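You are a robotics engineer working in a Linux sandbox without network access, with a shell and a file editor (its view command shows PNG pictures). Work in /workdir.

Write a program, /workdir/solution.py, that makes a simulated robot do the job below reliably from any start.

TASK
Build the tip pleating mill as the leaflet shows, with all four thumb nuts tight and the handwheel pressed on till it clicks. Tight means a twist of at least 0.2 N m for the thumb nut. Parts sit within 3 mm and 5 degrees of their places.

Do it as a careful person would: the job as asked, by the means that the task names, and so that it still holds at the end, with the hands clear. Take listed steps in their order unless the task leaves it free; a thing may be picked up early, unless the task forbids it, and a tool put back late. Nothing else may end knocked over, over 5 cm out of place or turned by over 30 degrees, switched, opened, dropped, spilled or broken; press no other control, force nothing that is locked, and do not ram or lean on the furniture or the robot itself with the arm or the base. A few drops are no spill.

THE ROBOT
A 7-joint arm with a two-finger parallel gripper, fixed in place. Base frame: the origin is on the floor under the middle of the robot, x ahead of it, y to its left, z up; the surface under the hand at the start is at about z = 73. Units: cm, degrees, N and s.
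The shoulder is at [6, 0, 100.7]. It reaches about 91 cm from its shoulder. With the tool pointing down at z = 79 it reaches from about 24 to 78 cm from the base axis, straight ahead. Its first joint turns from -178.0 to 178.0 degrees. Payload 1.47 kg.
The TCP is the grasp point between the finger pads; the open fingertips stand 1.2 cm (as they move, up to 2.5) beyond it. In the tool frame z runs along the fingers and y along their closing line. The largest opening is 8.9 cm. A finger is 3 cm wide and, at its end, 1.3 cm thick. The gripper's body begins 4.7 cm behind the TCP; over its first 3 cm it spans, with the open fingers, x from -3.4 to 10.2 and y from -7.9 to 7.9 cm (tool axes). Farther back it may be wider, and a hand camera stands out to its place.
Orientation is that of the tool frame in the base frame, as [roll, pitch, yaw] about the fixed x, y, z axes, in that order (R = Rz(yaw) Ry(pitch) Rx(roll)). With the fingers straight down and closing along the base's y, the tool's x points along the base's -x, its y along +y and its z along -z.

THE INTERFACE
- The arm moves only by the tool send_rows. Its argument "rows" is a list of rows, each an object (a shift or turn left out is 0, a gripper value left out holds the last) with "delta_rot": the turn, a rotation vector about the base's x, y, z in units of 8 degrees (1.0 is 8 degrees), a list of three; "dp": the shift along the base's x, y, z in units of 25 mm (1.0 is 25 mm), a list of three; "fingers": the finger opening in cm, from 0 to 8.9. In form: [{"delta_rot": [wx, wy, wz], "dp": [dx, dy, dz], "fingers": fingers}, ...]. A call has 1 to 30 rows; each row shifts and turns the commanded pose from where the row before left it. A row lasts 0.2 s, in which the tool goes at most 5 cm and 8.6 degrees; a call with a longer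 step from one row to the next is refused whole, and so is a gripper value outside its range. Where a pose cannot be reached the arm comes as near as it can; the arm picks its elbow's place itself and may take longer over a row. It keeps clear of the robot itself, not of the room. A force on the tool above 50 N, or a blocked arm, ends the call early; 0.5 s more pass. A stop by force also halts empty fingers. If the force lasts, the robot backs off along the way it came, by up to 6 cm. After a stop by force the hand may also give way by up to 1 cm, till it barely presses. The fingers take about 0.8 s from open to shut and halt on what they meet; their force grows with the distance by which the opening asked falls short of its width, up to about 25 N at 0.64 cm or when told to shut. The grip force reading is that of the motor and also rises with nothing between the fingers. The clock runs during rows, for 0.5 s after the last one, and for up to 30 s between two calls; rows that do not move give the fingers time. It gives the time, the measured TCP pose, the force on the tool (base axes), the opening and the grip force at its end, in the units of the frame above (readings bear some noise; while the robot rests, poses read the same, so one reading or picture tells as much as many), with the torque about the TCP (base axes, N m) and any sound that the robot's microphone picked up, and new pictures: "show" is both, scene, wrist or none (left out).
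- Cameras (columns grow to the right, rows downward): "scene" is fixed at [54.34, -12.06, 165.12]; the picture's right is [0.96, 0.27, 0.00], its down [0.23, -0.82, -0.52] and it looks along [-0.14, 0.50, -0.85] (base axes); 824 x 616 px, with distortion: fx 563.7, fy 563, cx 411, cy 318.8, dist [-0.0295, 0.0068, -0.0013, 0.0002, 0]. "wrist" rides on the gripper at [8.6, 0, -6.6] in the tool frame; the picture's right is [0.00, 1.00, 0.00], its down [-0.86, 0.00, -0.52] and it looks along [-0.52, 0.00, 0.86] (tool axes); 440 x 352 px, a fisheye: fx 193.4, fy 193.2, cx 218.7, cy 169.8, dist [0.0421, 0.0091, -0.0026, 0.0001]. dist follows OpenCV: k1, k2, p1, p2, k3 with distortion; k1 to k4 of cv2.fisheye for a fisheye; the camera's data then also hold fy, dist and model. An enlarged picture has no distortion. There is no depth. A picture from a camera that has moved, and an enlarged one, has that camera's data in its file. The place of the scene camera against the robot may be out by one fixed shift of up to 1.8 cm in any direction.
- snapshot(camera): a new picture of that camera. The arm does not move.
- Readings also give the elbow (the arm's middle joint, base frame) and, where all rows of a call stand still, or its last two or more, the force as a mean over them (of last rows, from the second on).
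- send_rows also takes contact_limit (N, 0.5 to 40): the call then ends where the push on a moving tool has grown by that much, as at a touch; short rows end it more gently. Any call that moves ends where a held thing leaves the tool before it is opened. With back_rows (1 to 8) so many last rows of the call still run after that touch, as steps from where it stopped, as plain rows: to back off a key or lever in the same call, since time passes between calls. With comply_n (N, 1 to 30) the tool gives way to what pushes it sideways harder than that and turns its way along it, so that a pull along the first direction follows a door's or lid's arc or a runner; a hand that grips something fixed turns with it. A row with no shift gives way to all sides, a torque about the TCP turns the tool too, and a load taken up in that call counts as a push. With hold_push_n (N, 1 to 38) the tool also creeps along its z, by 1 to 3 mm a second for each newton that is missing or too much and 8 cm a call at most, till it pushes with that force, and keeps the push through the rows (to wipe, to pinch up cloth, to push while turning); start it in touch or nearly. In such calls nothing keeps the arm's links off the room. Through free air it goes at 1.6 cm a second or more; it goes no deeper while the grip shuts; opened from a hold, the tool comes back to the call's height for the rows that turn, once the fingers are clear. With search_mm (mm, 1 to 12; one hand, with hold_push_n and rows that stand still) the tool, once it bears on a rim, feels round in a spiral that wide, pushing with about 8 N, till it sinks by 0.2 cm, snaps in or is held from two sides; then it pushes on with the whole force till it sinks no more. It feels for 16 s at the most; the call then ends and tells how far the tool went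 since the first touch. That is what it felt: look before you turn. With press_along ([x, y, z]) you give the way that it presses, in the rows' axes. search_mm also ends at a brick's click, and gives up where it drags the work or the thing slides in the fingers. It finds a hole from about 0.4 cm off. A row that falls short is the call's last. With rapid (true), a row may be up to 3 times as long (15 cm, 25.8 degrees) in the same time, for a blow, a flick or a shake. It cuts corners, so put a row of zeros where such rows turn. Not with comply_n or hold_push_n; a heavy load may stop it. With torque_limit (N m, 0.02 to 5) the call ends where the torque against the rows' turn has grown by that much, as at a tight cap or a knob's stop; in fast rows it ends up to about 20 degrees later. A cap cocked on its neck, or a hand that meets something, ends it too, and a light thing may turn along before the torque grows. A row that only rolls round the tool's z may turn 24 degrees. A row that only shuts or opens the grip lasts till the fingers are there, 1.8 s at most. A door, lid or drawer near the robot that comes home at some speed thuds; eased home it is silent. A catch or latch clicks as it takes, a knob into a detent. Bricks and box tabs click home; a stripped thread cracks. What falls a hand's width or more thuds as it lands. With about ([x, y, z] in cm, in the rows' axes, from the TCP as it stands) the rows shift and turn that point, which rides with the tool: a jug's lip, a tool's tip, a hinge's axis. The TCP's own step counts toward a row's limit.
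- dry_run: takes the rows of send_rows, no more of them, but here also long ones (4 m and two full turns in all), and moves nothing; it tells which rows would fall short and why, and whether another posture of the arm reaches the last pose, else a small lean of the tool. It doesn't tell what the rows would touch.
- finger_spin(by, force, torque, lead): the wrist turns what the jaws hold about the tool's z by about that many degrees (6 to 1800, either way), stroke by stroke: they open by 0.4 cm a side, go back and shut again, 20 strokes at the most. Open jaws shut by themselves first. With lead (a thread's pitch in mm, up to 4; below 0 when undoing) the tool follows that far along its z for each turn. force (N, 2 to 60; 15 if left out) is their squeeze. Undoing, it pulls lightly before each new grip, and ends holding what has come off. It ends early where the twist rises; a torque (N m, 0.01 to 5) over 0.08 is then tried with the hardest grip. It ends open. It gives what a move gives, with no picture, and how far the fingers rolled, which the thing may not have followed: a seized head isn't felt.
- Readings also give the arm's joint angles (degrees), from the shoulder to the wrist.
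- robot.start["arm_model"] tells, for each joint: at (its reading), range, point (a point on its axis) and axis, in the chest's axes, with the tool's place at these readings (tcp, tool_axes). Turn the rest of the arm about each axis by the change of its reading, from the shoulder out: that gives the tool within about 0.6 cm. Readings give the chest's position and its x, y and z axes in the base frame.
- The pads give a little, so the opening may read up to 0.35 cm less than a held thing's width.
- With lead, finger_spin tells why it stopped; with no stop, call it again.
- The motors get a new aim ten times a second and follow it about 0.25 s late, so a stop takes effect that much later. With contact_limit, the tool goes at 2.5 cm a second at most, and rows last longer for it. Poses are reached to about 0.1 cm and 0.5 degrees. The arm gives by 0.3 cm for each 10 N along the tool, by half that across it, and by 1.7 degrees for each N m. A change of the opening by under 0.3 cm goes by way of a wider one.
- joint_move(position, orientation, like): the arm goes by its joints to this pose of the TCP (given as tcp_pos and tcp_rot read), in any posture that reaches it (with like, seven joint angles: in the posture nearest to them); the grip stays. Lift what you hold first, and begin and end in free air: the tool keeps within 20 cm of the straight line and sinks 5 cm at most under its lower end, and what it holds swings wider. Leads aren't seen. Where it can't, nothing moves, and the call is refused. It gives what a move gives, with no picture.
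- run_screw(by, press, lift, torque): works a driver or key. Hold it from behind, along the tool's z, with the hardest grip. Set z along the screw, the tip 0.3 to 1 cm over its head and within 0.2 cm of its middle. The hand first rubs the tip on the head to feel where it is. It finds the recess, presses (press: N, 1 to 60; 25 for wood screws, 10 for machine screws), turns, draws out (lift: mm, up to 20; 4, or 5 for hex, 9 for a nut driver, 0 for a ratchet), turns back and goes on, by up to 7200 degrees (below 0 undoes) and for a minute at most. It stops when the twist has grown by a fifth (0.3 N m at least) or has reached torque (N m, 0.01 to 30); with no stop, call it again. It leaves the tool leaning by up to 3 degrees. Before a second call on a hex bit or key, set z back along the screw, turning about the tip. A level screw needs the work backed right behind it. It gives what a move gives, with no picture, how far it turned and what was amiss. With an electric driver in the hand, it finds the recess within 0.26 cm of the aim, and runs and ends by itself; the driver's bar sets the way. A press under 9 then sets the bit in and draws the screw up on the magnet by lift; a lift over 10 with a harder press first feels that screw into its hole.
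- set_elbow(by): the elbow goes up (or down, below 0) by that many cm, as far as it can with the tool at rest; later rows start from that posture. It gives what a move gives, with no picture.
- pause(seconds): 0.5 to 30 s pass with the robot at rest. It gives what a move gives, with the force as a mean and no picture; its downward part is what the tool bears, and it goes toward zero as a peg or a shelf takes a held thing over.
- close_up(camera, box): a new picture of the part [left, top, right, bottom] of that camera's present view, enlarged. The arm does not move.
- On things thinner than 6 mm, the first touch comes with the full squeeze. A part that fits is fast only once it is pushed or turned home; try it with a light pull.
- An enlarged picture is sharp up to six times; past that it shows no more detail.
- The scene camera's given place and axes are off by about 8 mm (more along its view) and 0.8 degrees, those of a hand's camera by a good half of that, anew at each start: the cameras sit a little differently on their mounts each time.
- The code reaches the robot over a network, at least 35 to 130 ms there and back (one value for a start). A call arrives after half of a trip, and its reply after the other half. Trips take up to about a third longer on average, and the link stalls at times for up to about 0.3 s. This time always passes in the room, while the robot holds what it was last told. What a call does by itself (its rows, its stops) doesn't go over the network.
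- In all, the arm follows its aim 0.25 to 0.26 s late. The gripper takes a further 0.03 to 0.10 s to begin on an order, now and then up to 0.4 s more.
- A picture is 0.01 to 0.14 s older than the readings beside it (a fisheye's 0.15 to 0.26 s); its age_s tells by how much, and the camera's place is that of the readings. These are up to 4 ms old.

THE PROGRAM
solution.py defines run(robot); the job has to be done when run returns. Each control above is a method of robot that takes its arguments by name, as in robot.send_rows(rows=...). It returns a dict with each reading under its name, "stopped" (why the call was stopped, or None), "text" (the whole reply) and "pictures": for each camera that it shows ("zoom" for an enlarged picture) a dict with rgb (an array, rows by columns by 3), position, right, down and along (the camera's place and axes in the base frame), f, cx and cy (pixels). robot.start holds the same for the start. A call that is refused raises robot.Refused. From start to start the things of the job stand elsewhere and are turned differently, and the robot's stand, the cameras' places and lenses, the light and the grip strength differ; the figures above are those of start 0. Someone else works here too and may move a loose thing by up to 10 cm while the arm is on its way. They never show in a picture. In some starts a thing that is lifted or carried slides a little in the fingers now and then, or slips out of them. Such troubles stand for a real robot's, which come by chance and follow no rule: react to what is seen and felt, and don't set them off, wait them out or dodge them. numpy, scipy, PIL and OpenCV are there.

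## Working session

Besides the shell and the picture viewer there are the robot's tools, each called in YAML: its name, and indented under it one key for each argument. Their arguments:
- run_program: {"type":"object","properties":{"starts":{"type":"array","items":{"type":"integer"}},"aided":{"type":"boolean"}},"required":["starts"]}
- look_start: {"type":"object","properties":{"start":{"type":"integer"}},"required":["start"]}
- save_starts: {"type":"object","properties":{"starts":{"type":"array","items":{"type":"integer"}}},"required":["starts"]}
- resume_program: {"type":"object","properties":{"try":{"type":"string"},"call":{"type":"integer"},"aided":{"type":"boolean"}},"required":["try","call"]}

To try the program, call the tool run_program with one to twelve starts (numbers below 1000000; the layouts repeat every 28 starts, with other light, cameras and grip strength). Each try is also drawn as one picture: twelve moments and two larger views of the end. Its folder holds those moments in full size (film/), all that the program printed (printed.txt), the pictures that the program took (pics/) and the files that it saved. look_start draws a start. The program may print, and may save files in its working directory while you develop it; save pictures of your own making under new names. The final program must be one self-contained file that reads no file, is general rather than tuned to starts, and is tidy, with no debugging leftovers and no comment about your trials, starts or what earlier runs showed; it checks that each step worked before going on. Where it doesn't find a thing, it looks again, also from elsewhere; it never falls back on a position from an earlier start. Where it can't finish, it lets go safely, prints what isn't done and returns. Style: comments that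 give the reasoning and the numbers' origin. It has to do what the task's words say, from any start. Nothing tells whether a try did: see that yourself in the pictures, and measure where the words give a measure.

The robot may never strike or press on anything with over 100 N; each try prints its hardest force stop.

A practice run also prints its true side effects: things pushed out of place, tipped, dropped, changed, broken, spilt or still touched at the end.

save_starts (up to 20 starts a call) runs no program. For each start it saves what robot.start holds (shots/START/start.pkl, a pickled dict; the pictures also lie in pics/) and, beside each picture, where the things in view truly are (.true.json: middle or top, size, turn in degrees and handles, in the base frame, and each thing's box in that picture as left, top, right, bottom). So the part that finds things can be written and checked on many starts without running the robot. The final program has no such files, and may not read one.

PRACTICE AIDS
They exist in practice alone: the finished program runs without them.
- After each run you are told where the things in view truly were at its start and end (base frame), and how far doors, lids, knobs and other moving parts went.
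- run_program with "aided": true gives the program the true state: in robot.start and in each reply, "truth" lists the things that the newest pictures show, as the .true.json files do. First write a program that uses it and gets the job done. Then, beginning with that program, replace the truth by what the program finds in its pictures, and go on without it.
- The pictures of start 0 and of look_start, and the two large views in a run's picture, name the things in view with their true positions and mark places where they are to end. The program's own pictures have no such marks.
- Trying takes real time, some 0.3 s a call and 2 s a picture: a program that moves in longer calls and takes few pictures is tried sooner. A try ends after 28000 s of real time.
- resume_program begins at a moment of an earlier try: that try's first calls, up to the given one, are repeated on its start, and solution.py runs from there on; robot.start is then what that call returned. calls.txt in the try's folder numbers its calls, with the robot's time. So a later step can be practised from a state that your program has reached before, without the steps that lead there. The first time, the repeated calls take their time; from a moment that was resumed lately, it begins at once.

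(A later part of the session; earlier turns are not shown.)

```bash
cd /workdir && cat src/10_geometry.py src/20_kit.py src/30_views.py
```

```text
import contextlib
import functools
import itertools

import cv2
import numpy as np
from scipy import fft
from scipy.ndimage import gaussian_filter, maximum_filter1d
from scipy.spatial.transform import Rotation

# ----------------------------------------------------------------------------
# Poses and solids.  Lengths are in cm; a pose is a 4 x 4 matrix.
# ----------------------------------------------------------------------------
EX, EY, EZ = np.eye(3)


def unit(v):
    return v / np.maximum(np.linalg.norm(v, axis=-1, keepdims=True), 1e-12)


def turn(axis, degrees):
    return cv2.Rodrigues(np.radians(degrees) * unit(np.asarray(axis, float)))[0]


def turn_vector(R):
    """The rotation vector of R, in degrees."""
    return Rotation.from_matrix(R).as_rotvec(degrees=True)


def pose(p=(0, 0, 0), R=np.eye(3)):
    T = np.eye(4)
    T[:3, :3], T[:3, 3] = R, p
    return T


def flat_pose(x, y, z, yaw):
    return pose((x, y, z), turn(EZ, yaw))


def inverse(T):
    return pose(-T[:3, :3].T @ T[:3, 3], T[:3, :3].T)


def apply(T, points):
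    return np.asarray(points, float) @ T[:3, :3].T + T[:3, 3]


def shifted(T, by):
    return pose(T[:3, 3] + by, T[:3, :3])


def bearing(v):
    return float(np.degrees(np.arctan2(v[1], v[0])))


def heading(degrees):
    return np.array([np.cos(np.radians(degrees)), np.sin(np.radians(degrees)), 0.0])


def wrap(degrees):
    return (degrees + 180.0) % 360.0 - 180.0


def angle_apart(A, B):
    """The turn between two poses (or between many), in degrees."""
    return np.degrees(np.arccos(np.clip(((A * B)[..., :3, :3].sum((-1, -2)) - 1) / 2, -1, 1)))


def angle_between(a, b):
    return float(np.degrees(np.arccos(np.clip(unit(a) @ unit(b), -1, 1))))


class Box:
    """A box between two corners, along the axes of its owner; all edges but the top ones may be rounded."""

    def __init__(self, lo, hi, rounding=0.0):
        lo, hi = np.minimum(lo, hi).astype(float), np.maximum(lo, hi).astype(float)
        self.mid, self.half, self.rounding = (lo + hi) / 2, (hi - lo) / 2, rounding

    def distance(self, p):
        d = np.abs(p - self.mid) - self.half
        return np.linalg.norm(np.maximum(d, 0), axis=-1) + np.minimum(d.max(-1), 0)

    def hides(self, eye, p, grow):
        """Which of the sight lines from eye to the points p pass through it."""
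        d, half = p - eye, self.half + grow - 0.3 * self.rounding
        d = np.where(np.abs(d) < 1e-9, 1e-9, d)
        a, b = (self.mid - half - eye) / d, (self.mid + half - eye) / d
        return np.maximum(np.minimum(a, b).max(-1), 0) < np.minimum(np.maximum(a, b).min(-1), 1)

    def corners(self):
        return self.mid + self.half * np.array(list(itertools.product((-1, 1), repeat=3)))

    def skin(self, step):
        grid = np.stack(np.meshgrid(*[np.linspace(-h, h, int(2 * h / step) + 2) for h in self.half]), -1).reshape(-1, 3)
        return self.mid + grid[(np.abs(grid) > self.half - 1e-6).any(1)]

    def edges(self, eye, step):
        out = []
        for k in range(3):
            i, j = (k + 1) % 3, (k + 2) % 3
            for si, sj in itertools.product((-1, 1), repeat=2):
                u, v, along = si * np.eye(3)[i], sj * np.eye(3)[j], np.eye(3)[k]
                a = self.mid + (u + v) * self.half
                faces = [n for n in (u, v) if n @ (eye - a) > 0]
                if self.rounding and (u + v)[2] <= 0:
                    # A rounded edge shows only as an outline, where the sight line grazes it.
                    grazed = unit(np.cross(along, eye - a))
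                    a += self.rounding * (grazed * np.sign(grazed @ (u + v)) - u - v)
                    faces *= len(faces) == 1
                if faces:
                    along = along * (self.half[k] - self.rounding)
                    out.append(line(a - along, a + along, step))
        return out


class Rod:
    """A cylinder along axis 0, 1 or 2 of its owner, from lo to hi on that axis."""

    def __init__(self, axis, at, radius, lo, hi):
        self.k, self.others = axis, [i for i in range(3) if i != axis]
        self.radius, self.half = radius, abs(hi - lo) / 2
        self.mid = np.zeros(3)
        self.mid[self.others], self.mid[axis] = at, (lo + hi) / 2

    def distance(self, p):
        q = p - self.mid
        a, b = np.linalg.norm(q[..., self.others], axis=-1) - self.radius, np.abs(q[..., self.k]) - self.half
        return np.hypot(np.maximum(a, 0), np.maximum(b, 0)) + np.minimum(np.maximum(a, b), 0)

    def hides(self, eye, p, grow):
        o, d = eye - self.mid, p - eye
        d = np.where(np.abs(d) < 1e-9, 1e-9, d)
        o2, d2 = o[self.others], d[:, self.others]
        a, b = (d2 * d2).sum(1), d2 @ o2
        disc = b * b - a * (o2 @ o2 - (self.radius + grow) ** 2)
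        root = np.sqrt(np.maximum(disc, 0))
        s, t = (-self.half - grow - o[self.k]) / d[:, self.k], (self.half + grow - o[self.k]) / d[:, self.k]
        enter = np.maximum(np.maximum((-b - root) / a, np.minimum(s, t)), 0)
        leave = np.minimum(np.minimum((-b + root) / a, np.maximum(s, t)), 1)
        return (disc > 0) & (enter < leave)

    def corners(self):
        axis = np.eye(3)[self.k]
        return np.vstack([ring(self.mid + s * self.half * axis, self.k, self.radius, self.radius * 0.39)[0]
                          for s in (-1, 1)])

    def skin(self, step):
        rings = [(h, self.radius) for h in np.linspace(-self.half, self.half, int(2 * self.half / step) + 2)]
        rings += [(h, r) for h in (-self.half, self.half) for r in np.arange(0, self.radius, step)]
        return np.vstack([ring(self.mid + h * np.eye(3)[self.k], self.k, r, step)[0] for h, r in rings])

    def edges(self, eye, step):
        axis, o = np.eye(3)[self.k], eye - self.mid
        across = o - o[self.k] * axis
        far = np.linalg.norm(across)
        out = []
        for s in (-1, 1):
            centre = self.mid + s * self.half * axis
            p, t = ring(centre, self.k, self.radius, step)
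            seen = (((eye - p) * (p - centre)).sum(1) > 0) | (s * o[self.k] > self.half)
            out.append((p[seen], t[seen]))
            if far > self.radius * 1.05:
                c = self.radius / far
                side = self.radius * (c * unit(across) + s * np.sqrt(1 - c * c) * np.cross(axis, unit(across)))
                out.append(line(self.mid + side - self.half * axis, self.mid + side + self.half * axis, step))
        return out


def line(a, b, step):
    """Points along a straight edge, and their tangents."""
    a, b = np.asarray(a, float), np.asarray(b, float)
    n = max(1, int(round(np.linalg.norm(b - a) / step)))
    return a + np.outer((np.arange(n) + 0.5) / n, b - a), np.tile(unit(b - a), (n, 1))


def ring(centre, axis, radius, step):
    """Points along a round edge, and their tangents."""
    n = max(12, int(round(2 * np.pi * radius / step)))
    a = 2 * np.pi * np.arange(n) / n
    u, v = np.eye(3)[(axis + 1) % 3], np.eye(3)[(axis + 2) % 3]
    return (centre + radius * (np.outer(np.cos(a), u) + np.outer(np.sin(a), v)),
            np.outer(-np.sin(a), u) + np.outer(np.cos(a), v))


def rim(centre, axis, side, radius):
    """A mark: the rim of a hole in the face that looks along side * axis."""
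    return (*ring(np.array(centre, float), axis, radius, 0.08), side * np.eye(3)[axis])


class Shape:
    """A thing as solids, less its grooves, with marks on its faces.

    A mark is (points, tangents, the face's normal).  Solids in `plain` hide and
    block, but have no edges to be fitted.
    """

    def __init__(self, solids, marks=(), grooves=(), plain=()):
        self.solids, self.marks, self.grooves = list(solids), list(marks), list(grooves)
        self.all = self.solids + list(plain)
        self.hulls = [s.corners() for s in self.all]
        self.corners = np.vstack(self.hulls)
        self.mid = (self.corners.min(0) + self.corners.max(0)) / 2
        self.size = np.linalg.norm(self.corners - self.mid, axis=1).max()

    @functools.lru_cache(None)
    def skin(self, step):
        """Points all over its surface, no more than `step` apart."""
        return np.vstack([s.skin(step) for s in self.all])

    def distance(self, p):
        return np.min([s.distance(p) for s in self.all], axis=0)

    def apart(self, A, B):
        """The farthest that a point of it moves between two poses."""
        return np.linalg.norm(apply(A, self.corners) - apply(B, self.corners), axis=1).max()

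    def outside(self, A, B):
        """How far, at pose B, it stands out of the room that it takes at pose A."""
        return self.distance(apply(inverse(A) @ B, self.corners)).max()

    def hides(self, eye, p, grow):
        return np.any([s.hides(eye, p, grow) for s in self.all], axis=0)

    def edges(self, eye, step):
        """Points and tangents of the edges that are seen from eye (own axes)."""
        out = [e for s in self.solids for e in s.edges(eye, step)]
        for groove in self.grooves:
            out = [(p[groove.distance(p) > 0.1], t[groove.distance(p) > 0.1]) for p, t in out]
        marks = [mark for mark in self.marks if unit(eye - mark[0][0]) @ mark[2] > 0.25]
        p, t = (np.vstack([e[k] for e in out + marks]) for k in (0, 1))
        # A mark may lie a little under its face, which then must not hide it.
        keep = ~self.hides(eye, np.vstack([e[0] for e in out] + [m[0] + 0.15 * m[2] for m in marks]), -0.01)
        return p[keep], t[keep]


# ----------------------------------------------------------------------------
# The kit and the hand.  All sizes were measured in enlarged pictures from
# several sides.  The mill's axes: z up from the bench, x along the rollers
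# toward the handwheel, y from the feed guide toward the catch tray.
# ----------------------------------------------------------------------------
BENCH_HEIGHT = 73.0         # as the task gives it; checked with the hand camera
SIDES = (-1, 1)
STUD_X, STUD_Y, STUD_TOP = 5.6, 2.8, 11.35
PLATE_TOP, PLINTH_TOP, POST_TOP, PIN_TOP = 1.2, 3.6, 6.05, 7.15
STUDS = [(i * STUD_X, j * STUD_Y) for j in SIDES[::-1] for i in SIDES]
POSTS = [(-1.9, -5.2), (-1.9, -8.8)]
SHAFT_END = 10.0

WOOD_TINT = ((-0.07, 0.07), (-0.09, 0.09), (-0.8, 0.5))      # see TopView for what a tint is
UPRIGHT = np.eye(3)


class Pinch:
    """Two faces to grip by: their middle, the closing axis, their distance, how far the fingertips may go
    past the middle, how much less this hold is liked than the best, and how far it may move off the middle."""

    def __init__(self, middle, axis, width, depths=(1.0, 0.6, 0.3, 0.0), cost=0.0, room=(0, 0, 0)):
        self.middle, self.axis, self.width = np.array(middle, float), axis, width
        self.depths, self.cost, self.room = depths, cost, np.array(room)


class Kind:
    """A kind of thing.

    alike: the turns (about `pivot`) that leave it as it was.  rests: the ways that it can lie,
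    first the one it has in the mill.  sway: the tilt from which it still falls back into each.
    """

    def __init__(self, name, shape, tint, pinches=(), alike=(UPRIGHT,), pivot=(0, 0, 0), rests=(UPRIGHT,), sway=(0,)):
        self.name, self.shape, self.tint, self.pinches, self.sway = name, shape, tint, pinches, np.array(sway)
        self.alike = np.array([pose(pivot, R) @ inverse(pose(pivot)) for R in alike])
        self.rests = [pose((0, 0, -(shape.corners @ R[2]).min()), R) for R in rests]
        self.ups = np.array([(rest @ self.alike)[:, 2, :3] for rest in self.rests])     # the vertical in its axes

    def nearest_rest(self, T):
        """Which of its rests a pose (or each of many) is nearest to, and the tilt from it."""
        cosines = np.einsum("...i,rai->...ra", T[..., 2, :3], self.ups).max(-1)
        return cosines.argmax(-1), np.degrees(np.arccos(np.clip(cosines.max(-1), -1, 1)))

    def settled(self, T, level):
        """The pose that it falls into from T, on a surface at that level."""
        ups = self.ups.reshape(-1, 3) @ T[:3, :3].T
        up = ups[ups[:, 2].argmax()]
        T = moved(T, [swing(unit(np.cross(up, EZ)), apply(T, self.shape.mid))], [np.radians(angle_between(up, EZ))])
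        return shifted(T, (level - apply(T, self.shape.corners)[:, 2].min()) * EZ)


def round_about(axis):
    return [turn(axis, a) for a in range(0, 360, 15)]


def block_kind(name, height, grooves, tint):
    """A bearing block along y, standing on z = 0, with its two holes and its half bearings."""
    body = Box((-0.89, -3.79, 0), (0.89, 3.79, height))
    marks = [rim((0, s * STUD_Y, z), 2, side, 0.34) for s in SIDES for z, side in ((0.12, -1), (height - 0.12, 1))]
    for z, s in itertools.product(grooves, SIDES):
        p, t, normal = rim((s * 0.89, 0, z), 0, s, 0.53)
        within = body.distance(p) < 1e-6
        marks += [(p[within], t[within], normal),
                  (*line((-0.89, s * 0.53, z), (0.89, s * 0.53, z), 0.12), EZ if z else -EZ)]
    shape = Shape([body], marks, [Rod(0, (0, z), 0.53, -1, 1) for z in grooves])
    middle, alike, rests = (0, 0, height / 2), [UPRIGHT, turn(EZ, 180)], [UPRIGHT, turn(EY, 90)]
    if len(grooves) == 2:
        alike += [turn(EX, 180), turn(EY, 180)]
    else:
        rests += [turn(EY, 180)]
    pinches = [Pinch(middle, 0, 1.8, room=(0, 3, height / 2 - 0.75)), Pinch(middle, 1, 7.6, cost=1.5),
               Pinch(middle, 2, height, cost=1.0, room=(0, 3, 0))]
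    sway = [30, 30, 30] if height < 2.5 else [15, 30]       # it topples at atan(width / height)
    return Kind(name, shape, tint, pinches, alike, middle, rests, sway)


def roller_kind(name, right_end, tint):
    shape = Shape([Rod(0, (0, 0), 1.5, -3, 3), Rod(0, (0, 0), 0.8, -4.5, 4.5), Rod(0, (0, 0), 0.49, -6.83, right_end)])
    ends = [UPRIGHT, turn(EZ, 180)] if right_end == 6.83 else [UPRIGHT]
    return Kind(name, shape, tint, [Pinch((0, 0, 0), 1, 2.95, (1.0, 0.7), room=(1.5, 0, 0))],
                [E @ R for E in ends for R in round_about(EX)])


BASE = Kind("base", Shape(
    [Box((-7.95, -11.45, 0), (7.95, 10.95, PLATE_TOP)), Box((1.42, -7.78, PLATE_TOP), (2.38, -6.22, POST_TOP))]
    + [Box((s * 4.53, -3.96, PLATE_TOP), (s * 6.67, 3.96, PLINTH_TOP)) for s in SIDES]
    + [Box((s * 2.96, 4.28, PLATE_TOP), (s * 3.24, 10.12, 1.88)) for s in SIDES]
    + [Box((s * 1.0, y, PLATE_TOP), (s * 2.96, y + 0.28, 1.88)) for s in SIDES for y in (4.28, 9.84)]
    + [Rod(2, at, 0.29, PLINTH_TOP, STUD_TOP) for at in STUDS]
    + [Rod(2, at, 0.79, PLATE_TOP, POST_TOP) for at in POSTS]
    + [Rod(2, at, 0.29, POST_TOP, PIN_TOP) for at in POSTS]), ((-0.4, -0.08), (-0.55, -0.15), (-1.8, -0.35)))
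UPRIGHTS = Shape(BASE.shape.solids[1:])
BOARD = Kind("board", Shape([Box((-11.5, -6, 0), (11.5, 6, 0.75))]), ((0.0, 0.22), (-0.22, 0.08), (-1.6, -0.4)))

BROWN = block_kind("brown block", 1.5, [1.5], ((0.1, 0.45), (0.2, 1.1), (-1.5, -0.2)))
WHITE = block_kind("white block", 3.0, [0, 3.0], ((-0.25, -0.03), (-0.35, -0.09), (-0.6, 0.7)))
BLUE = block_kind("blue block", 2.0, [0], ((-1.3, -0.27), (-1.4, -0.48), (-1.8, 0.2)))
STEEL = roller_kind("steel roller", 9.94, ((-0.3, -0.03), (-0.42, -0.13), (-1.5, 0.7)))
BRASS = roller_kind("brass roller", 6.83, ((-0.07, 0.36), (0.25, 1.7), (-1.8, 0.5)))
NUT = Kind("thumb nut",
           Shape([Rod(2, (0, 0), 1.26, 0.38, 1.5)], [rim((0, 0, 1.5), 2, 1, 0.33), rim((0, 0, 0), 2, -1, 0.7)],
                 plain=[Rod(2, (0, 0), 0.7, 0, 0.38)]),
           ((-0.35, 0.03), (-0.55, -0.08), (-2.8, -0.45)),
           [Pinch((0, 0, 0.94), 0, 2.58, (0.6, 0.3)), Pinch((0, 0, 0.6), 0, 2.58, (0.6, 0.3), cost=1.5),
            Pinch((0, 0, 0.75), 2, 1.5, (1.0, 0.6), cost=1.0)],
           round_about(EZ), rests=[UPRIGHT, turn(EX, 90), turn(EX, 180)], sway=[30, 15, 30])
WHEEL = Kind("handwheel",
             Shape([Rod(0, (0, 0), 2.49, 0, 1.38), Rod(0, (0, 0), 2.41, 1.38, 1.78)],
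                   [rim((0, 0, 0), 0, -1, 0.67)], plain=[Rod(0, (0, 0), 1.7, 1.78, 2.08)]),
             ((0.62, 2.5), (-0.5, 0.22), (-2.6, -0.1)),
             [Pinch((0.7, 0, 0), 1, 5.0, (1.0, 0.7)), Pinch((1.2, 0, 0), 1, 5.0, (0.7, 0.4), cost=2.0)],
             round_about(EX), rests=[UPRIGHT, turn(EY, -90), turn(EY, 90)], sway=[0, 30, 30])
TRAY = Kind("catch tray",
            Shape([Box((-2.8, -2.5, 0), (2.8, 2.5, 3), rounding=0.4)],
                  [(*line((s * 2.52, -2, 3), (s * 2.52, 2, 3), 0.15), EZ) for s in SIDES]
                  + [(*line((-2.3, s * 2.22, 3), (2.3, s * 2.22, 3), 0.15), EZ) for s in SIDES]),
            ((0.27, 1.0), (0.25, 1.9), (-1.8, 0.1)),
            [Pinch((0, 0, 1.8), 0, 5.6, room=(0, 1.3, 0.7)), Pinch((0, 0, 1.8), 1, 5.0, room=(1.5, 0, 0.7))],
            [UPRIGHT, turn(EZ, 180)], rests=[UPRIGHT, turn(EX, 90), turn(EY, 90), turn(EX, 180)],
            sway=[45, 15, 15, 30])
GUIDE = Kind("feed guide",
             Shape([Box((-2.8, -4.2, 0), (2.8, 4.2, 0.48)), Box((-1.09, -4.2, 0.48), (-0.31, 2.96, 2.07))],
                   [rim((-1.92, y, z), 2, side, 0.4) for y in (1.0, -2.6) for z, side in ((0, -1), (0.48, 1))]),
             ((-0.08, 0.18), (0.35, 2.2), (-0.7, 0.5)),
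             [Pinch((-0.7, -0.6, 1.65), 0, 0.8, room=(0, 2.5, 0)), Pinch((-0.7, -0.62, 1.5), 1, 7.16, cost=1.5),
              Pinch((0, 0, 0.6), 1, 8.4, cost=4.0), Pinch((0, 0, 0.3), 0, 5.6, cost=5.0, room=(0, 2.5, 0))],
             # Upside down it lies on its rib and on one of its long edges.
             rests=[UPRIGHT, turn(EY, 180 - 27), turn(EY, 180 + 43)], sway=[70, 0, 0])

# The leaflet's steps in their order: what goes where in the mill's axes.
SHAFT_HEIGHT = 5.1
STEPS = ([(BROWN, (s * STUD_X, 0, PLINTH_TOP)) for s in SIDES] + [(STEEL, (0, 0, SHAFT_HEIGHT))]
         + [(WHITE, (s * STUD_X, 0, SHAFT_HEIGHT)) for s in SIDES] + [(BRASS, (0, 0, 8.1))]
         + [(BLUE, (s * STUD_X, 0, 8.1)) for s in SIDES] + [(NUT, (*at, 10.1)) for at in STUDS]
         + [(WHEEL, (8.6, 0, SHAFT_HEIGHT)), (TRAY, (0, 7.2, PLATE_TOP)), (GUIDE, (0, -6.2, POST_TOP))])

WIDEST = 8.9
# The hand camera's place in the tool frame, as the pictures' data give it.
CAMERA = pose((8.63, 0, -6.62), np.column_stack([EY, unit(np.array([-0.8562, 0, -0.5167])),
                                                 unit(np.array([-0.5167, 0, 0.8562]))]))


def tip_length(opening):
    """How far the fingertips stand beyond the TCP: they swing on 5.5 cm links (fitted to touches of the bench)."""
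    return np.sqrt(5.5 ** 2 - (opening / 2 - 0.9) ** 2) - 2.98


def finger_solids(opening, tip):
    h = opening / 2
    out = []
    for s in SIDES:
        out += [Box((-1.55, s * h, tip - 4.7), (1.55, s * (h + 0.75), tip)),                  # pad
                Box((-0.85, s * (h + 0.7), tip - 4.7), (0.85, s * (h + 1.4), tip - 1.0)),     # its backing
                Box((-1.45, s * min(h + 0.2, 3.0), -4.7), (1.45, s * (h + 1.6), tip - 4.0)),  # inner link
                Box((-1.1, s * (h + 1.4), -4.9), (1.1, s * (h + 3.3), min(tip - 4.9, -3.0)))]  # knuckle
    return out


HAND_BODY = [Box((-2.9, -5.3, -7.5), (2.9, 5.3, -4.7)), Box((-3.9, -5.3, -16), (3.9, 5.3, -7.5)),
             Box((-0.7, -8.7, -9.5), (0.7, 8.7, -4.7)), Box((-5.8, -1.8, -12.5), (-3, 1.8, -7.5)),
             Box((-4.6, -4.6, -30), (4.6, 4.6, -16))]
CAMERA_BODY = [Box((7.5, -1.4, -10.5), (11.2, 1.4, -6.4)), Box((3, -0.7, -13.5), (8.5, 0.7, -8.8))]


@functools.lru_cache(None)
def hand_shape(width, play=0.0):
    """The hand round a thing of that width, the fingers opened by `play` but as long as when shut on it."""
    return Shape(finger_solids(min(width + play, WIDEST), tip_length(width)) + HAND_BODY + CAMERA_BODY)


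def hand_screen(opening):
    """What of the hand stands in the hand camera's view."""
    return Shape(finger_solids(opening, tip_length(opening)) + HAND_BODY[:3])


# ----------------------------------------------------------------------------
# Pictures, and fitting shapes to their edges
# ----------------------------------------------------------------------------
class View:
    """One picture with its camera.  `mount` is the camera's error, as a pose in its own axes."""

    def __init__(self, picture, mount=np.eye(4), hand=None):
        self.rgb = np.ascontiguousarray(picture["rgb"])
        self.height, self.width = self.rgb.shape[:2]
        axes = np.column_stack([picture["right"], picture["down"], picture["along"]])
        self.given = pose(picture["position"], Rotation.from_matrix(axes).as_matrix())
        self.f = np.array([picture["f"], picture.get("fy", picture["f"])])
        self.c = np.array([picture["cx"], picture["cy"]])
        self.dist, self.model = picture.get("dist"), picture.get("model")
        self.hand = hand        # (shape, pose) of the gripper, which hides things
        self.smooth = None
        self.set_mount(mount)

    def set_mount(self, mount):
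        self.T = self.given @ mount
        self.eye = self.T[:3, 3]

    def to_pixels(self, q):
        """Pixels of points given in the camera's axes; far outside where they can't be seen."""
        if self.model == "fisheye":
            r = np.maximum(np.hypot(q[..., 0], q[..., 1]), 1e-9)
            a = np.arctan2(r, q[..., 2])
            bent = a * np.polyval([*self.dist[::-1], 1], a * a)
            m, seen = q[..., :2] * (bent / r)[..., None], a < 1.05    # the lens' circle ends at 60 degrees
        else:
            m = q[..., :2] / np.maximum(q[..., 2:], 1e-3)
            r2 = (m * m).sum(-1)
            seen = (q[..., 2] > 0.5) & (r2 < 6)
            if self.model == "radial":
                k1, k2, p1, p2, k3 = self.dist
                x, y = m[..., 0], m[..., 1]
                seen &= r2 < 1.5
                m = m * (1 + r2 * (k1 + r2 * (k2 + r2 * k3)))[..., None] + np.stack(
                    [2 * p1 * x * y + p2 * (r2 + 2 * x * x), p1 * (r2 + 2 * y * y) + 2 * p2 * x * y], -1)
        return np.where(seen[..., None], m * self.f + self.c, -1e4)

    def project(self, points):
        return self.to_pixels((np.asarray(points, float) - self.eye) @ self.T[:3, :3])

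    def inside(self, px, border=0):
        return ((px[..., 0] >= border) & (px[..., 0] <= self.width - 1 - border)
                & (px[..., 1] >= border) & (px[..., 1] <= self.height - 1 - border))

    def hidden(self, points, screens=()):
        """Which points lie behind the gripper or one of the (shape, pose) screens."""
        out = np.zeros(len(points), bool)
        for shape, T in [*screens, *([self.hand] if self.hand else [])]:
            back = inverse(T)
            out |= shape.hides(apply(back, self.eye), apply(back, points), 0.03)
        return out

    def colours(self, px):
        if self.smooth is None:
            self.smooth = cv2.GaussianBlur(self.rgb.astype(np.float32), (0, 0), 0.7)
        px = px.astype(np.float32)
        return cv2.remap(self.smooth, px[..., 0], px[..., 1], cv2.INTER_LINEAR, borderMode=cv2.BORDER_REPLICATE)


class Edges:
    """The edges of a posed shape in one view, and the colour steps found across them."""
    KEPT = 5        # steps kept for each point

    def __init__(self, view, shape, T, reach, screens=(), step=0.3):
        self.view = view
        local, tangent = shape.edges(apply(inverse(T), view.eye), step)
        p = apply(T, local)
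        px = view.project(p)
        keep = view.inside(px, 4) & ~view.hidden(p, screens)
        self.p, self.px, self.tangent = p[keep], px[keep], tangent[keep] @ T[:3, :3].T
        self.count = len(self.p)
        if not self.count:
            return
        along = view.project(self.p + 0.01 * self.tangent) - self.px
        self.scale = view.f[0] / np.linalg.norm(self.p - view.eye, axis=1)          # pixels per cm
        # An edge that is seen end on crowds its points together; they count for less.
        self.share = np.minimum(np.linalg.norm(along, axis=1) / (0.01 * self.scale), 1)
        along = unit(along)
        self.normal = along[:, ::-1] * [1, -1]
        n = int(np.clip(reach * self.scale.mean(), 4, 50))
        across = np.arange(-n - 1, n + 2)
        grid = self.px[:, None] + across[None, :, None] * self.normal[:, None]
        profile = np.mean([view.colours(grid + s * along[:, None]) for s in (-1.5, 0, 1.5)], axis=0)
        # A step counts by its size against the brightness, so that dark faces count too.
        slope = np.linalg.norm(profile[:, 2:] - profile[:, :-2], axis=2)
        slope /= np.sqrt(profile[:, 1:-1].mean(axis=(1, 2))[:, None] + 20)
        a, b, c = slope[:, :-2], slope[:, 1:-1], slope[:, 2:]
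        peak = (b >= a) & (b > c) & (b > 0.3)
        offset = across[2:-2] + np.where(peak, (a - c) / np.minimum(2 * (a - 2 * b + c), -1e-6), 0)
        strength = np.where(peak, b / (b + 1.5), 0)
        best = np.argsort(-strength * np.exp(-(offset / n) ** 2), axis=1)[:, :self.KEPT]
        self.offset, self.strength = np.take_along_axis(offset, best, 1), np.take_along_axis(strength, best, 1)

    def rates(self, moves):
        """How fast each point crosses its edge (pixels) with each of the small moves."""
        return np.column_stack([((self.view.project(self.p + 1e-3 * apply(m, self.p)) - self.px)
                                 * self.normal).sum(1) * 1e3 for m in moves])

    def support(self, spread=0.05):
        """0 to 1: how well the edges lie on steps of the picture."""
        sigma = np.maximum(spread * self.scale, 1.0)
        near = (self.strength * np.exp(-0.5 * (self.offset / sigma[:, None]) ** 2)).max(1)
        return float(np.average(near, weights=self.share))


class Outline:
    """A thing's edges just as one picture shows them.  In later fits it stands in for the
    shape, whose small faults (chamfers, roundings) then don't read as a move.

    The edges are sought round the pose `fitted`, and kept in the axes of the pose T.
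    """

    def __init__(self, view, shape, fitted, T):
        self.size, e = shape.size, Edges(view, shape, fitted, 0.3, step=0.15)
        self.p = self.tangent = np.zeros((0, 3))
        if e.count:
            pull = e.strength * np.exp(-0.5 * (e.offset / (0.12 * e.scale[:, None])) ** 2)
            offset, keep = e.offset[np.arange(e.count), pull.argmax(1)], (pull.max(1) > 0.25) & (e.share > 0.3)
            across = unit(np.cross(e.tangent, e.p - view.eye))
            rate = ((view.project(e.p + 0.01 * across) - e.px) * e.normal).sum(1) / 0.01
            self.p = apply(inverse(T), (e.p + across * (offset / rate)[:, None])[keep])
            self.tangent = e.tangent[keep] @ T[:3, :3]

    def edges(self, eye, step):
        return self.p, self.tangent


def settle_edges(edges, rates, wide, narrow, stiffness, at=0.0):
    """The amounts of some small moves that bring edges onto their steps.

    Each point is drawn to the steps near it, and `near` shrinks from wide to
    narrow (cm).  stiffness holds each amount toward -at.
    """
    J = np.vstack(rates)
    offset, strength, scale, share = (np.concatenate([getattr(e, k) for e in edges])
                                      for k in ("offset", "strength", "scale", "share"))
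    x = np.zeros(J.shape[1])
    for spread in np.geomspace(wide, narrow, 14):
        sigma = np.maximum(spread * scale, 0.9)
        gap = offset - (J @ x)[:, None]
        w = strength * np.exp(-0.5 * (gap / sigma[:, None]) ** 2)
        total = w.sum(1)
        pull, weight = (w * gap).sum(1) / (total + 1e-9), share * total / (total + 0.3) / sigma ** 2
        x += np.linalg.solve(J.T @ (J * weight[:, None]) + np.diag(stiffness), J.T @ (weight * pull) - stiffness * (x + at))
    return x


def slide(direction):
    """The small move of one cm along a direction."""
    return pose(direction, np.zeros((3, 3)))


def swing(axis, about):
    """The small move of one radian about an axis through a point."""
    W = np.cross(np.eye(3), axis)
    return pose(-W @ about, W)


def moved(T, moves, amounts):
    m = sum(a * m for a, m in zip(amounts, moves))
    R = cv2.Rodrigues(np.array([m[2, 1], m[0, 2], m[1, 0]]))[0]
    return pose(T[:3, 3] + apply(m, T[:3, 3]), R @ T[:3, :3])
```

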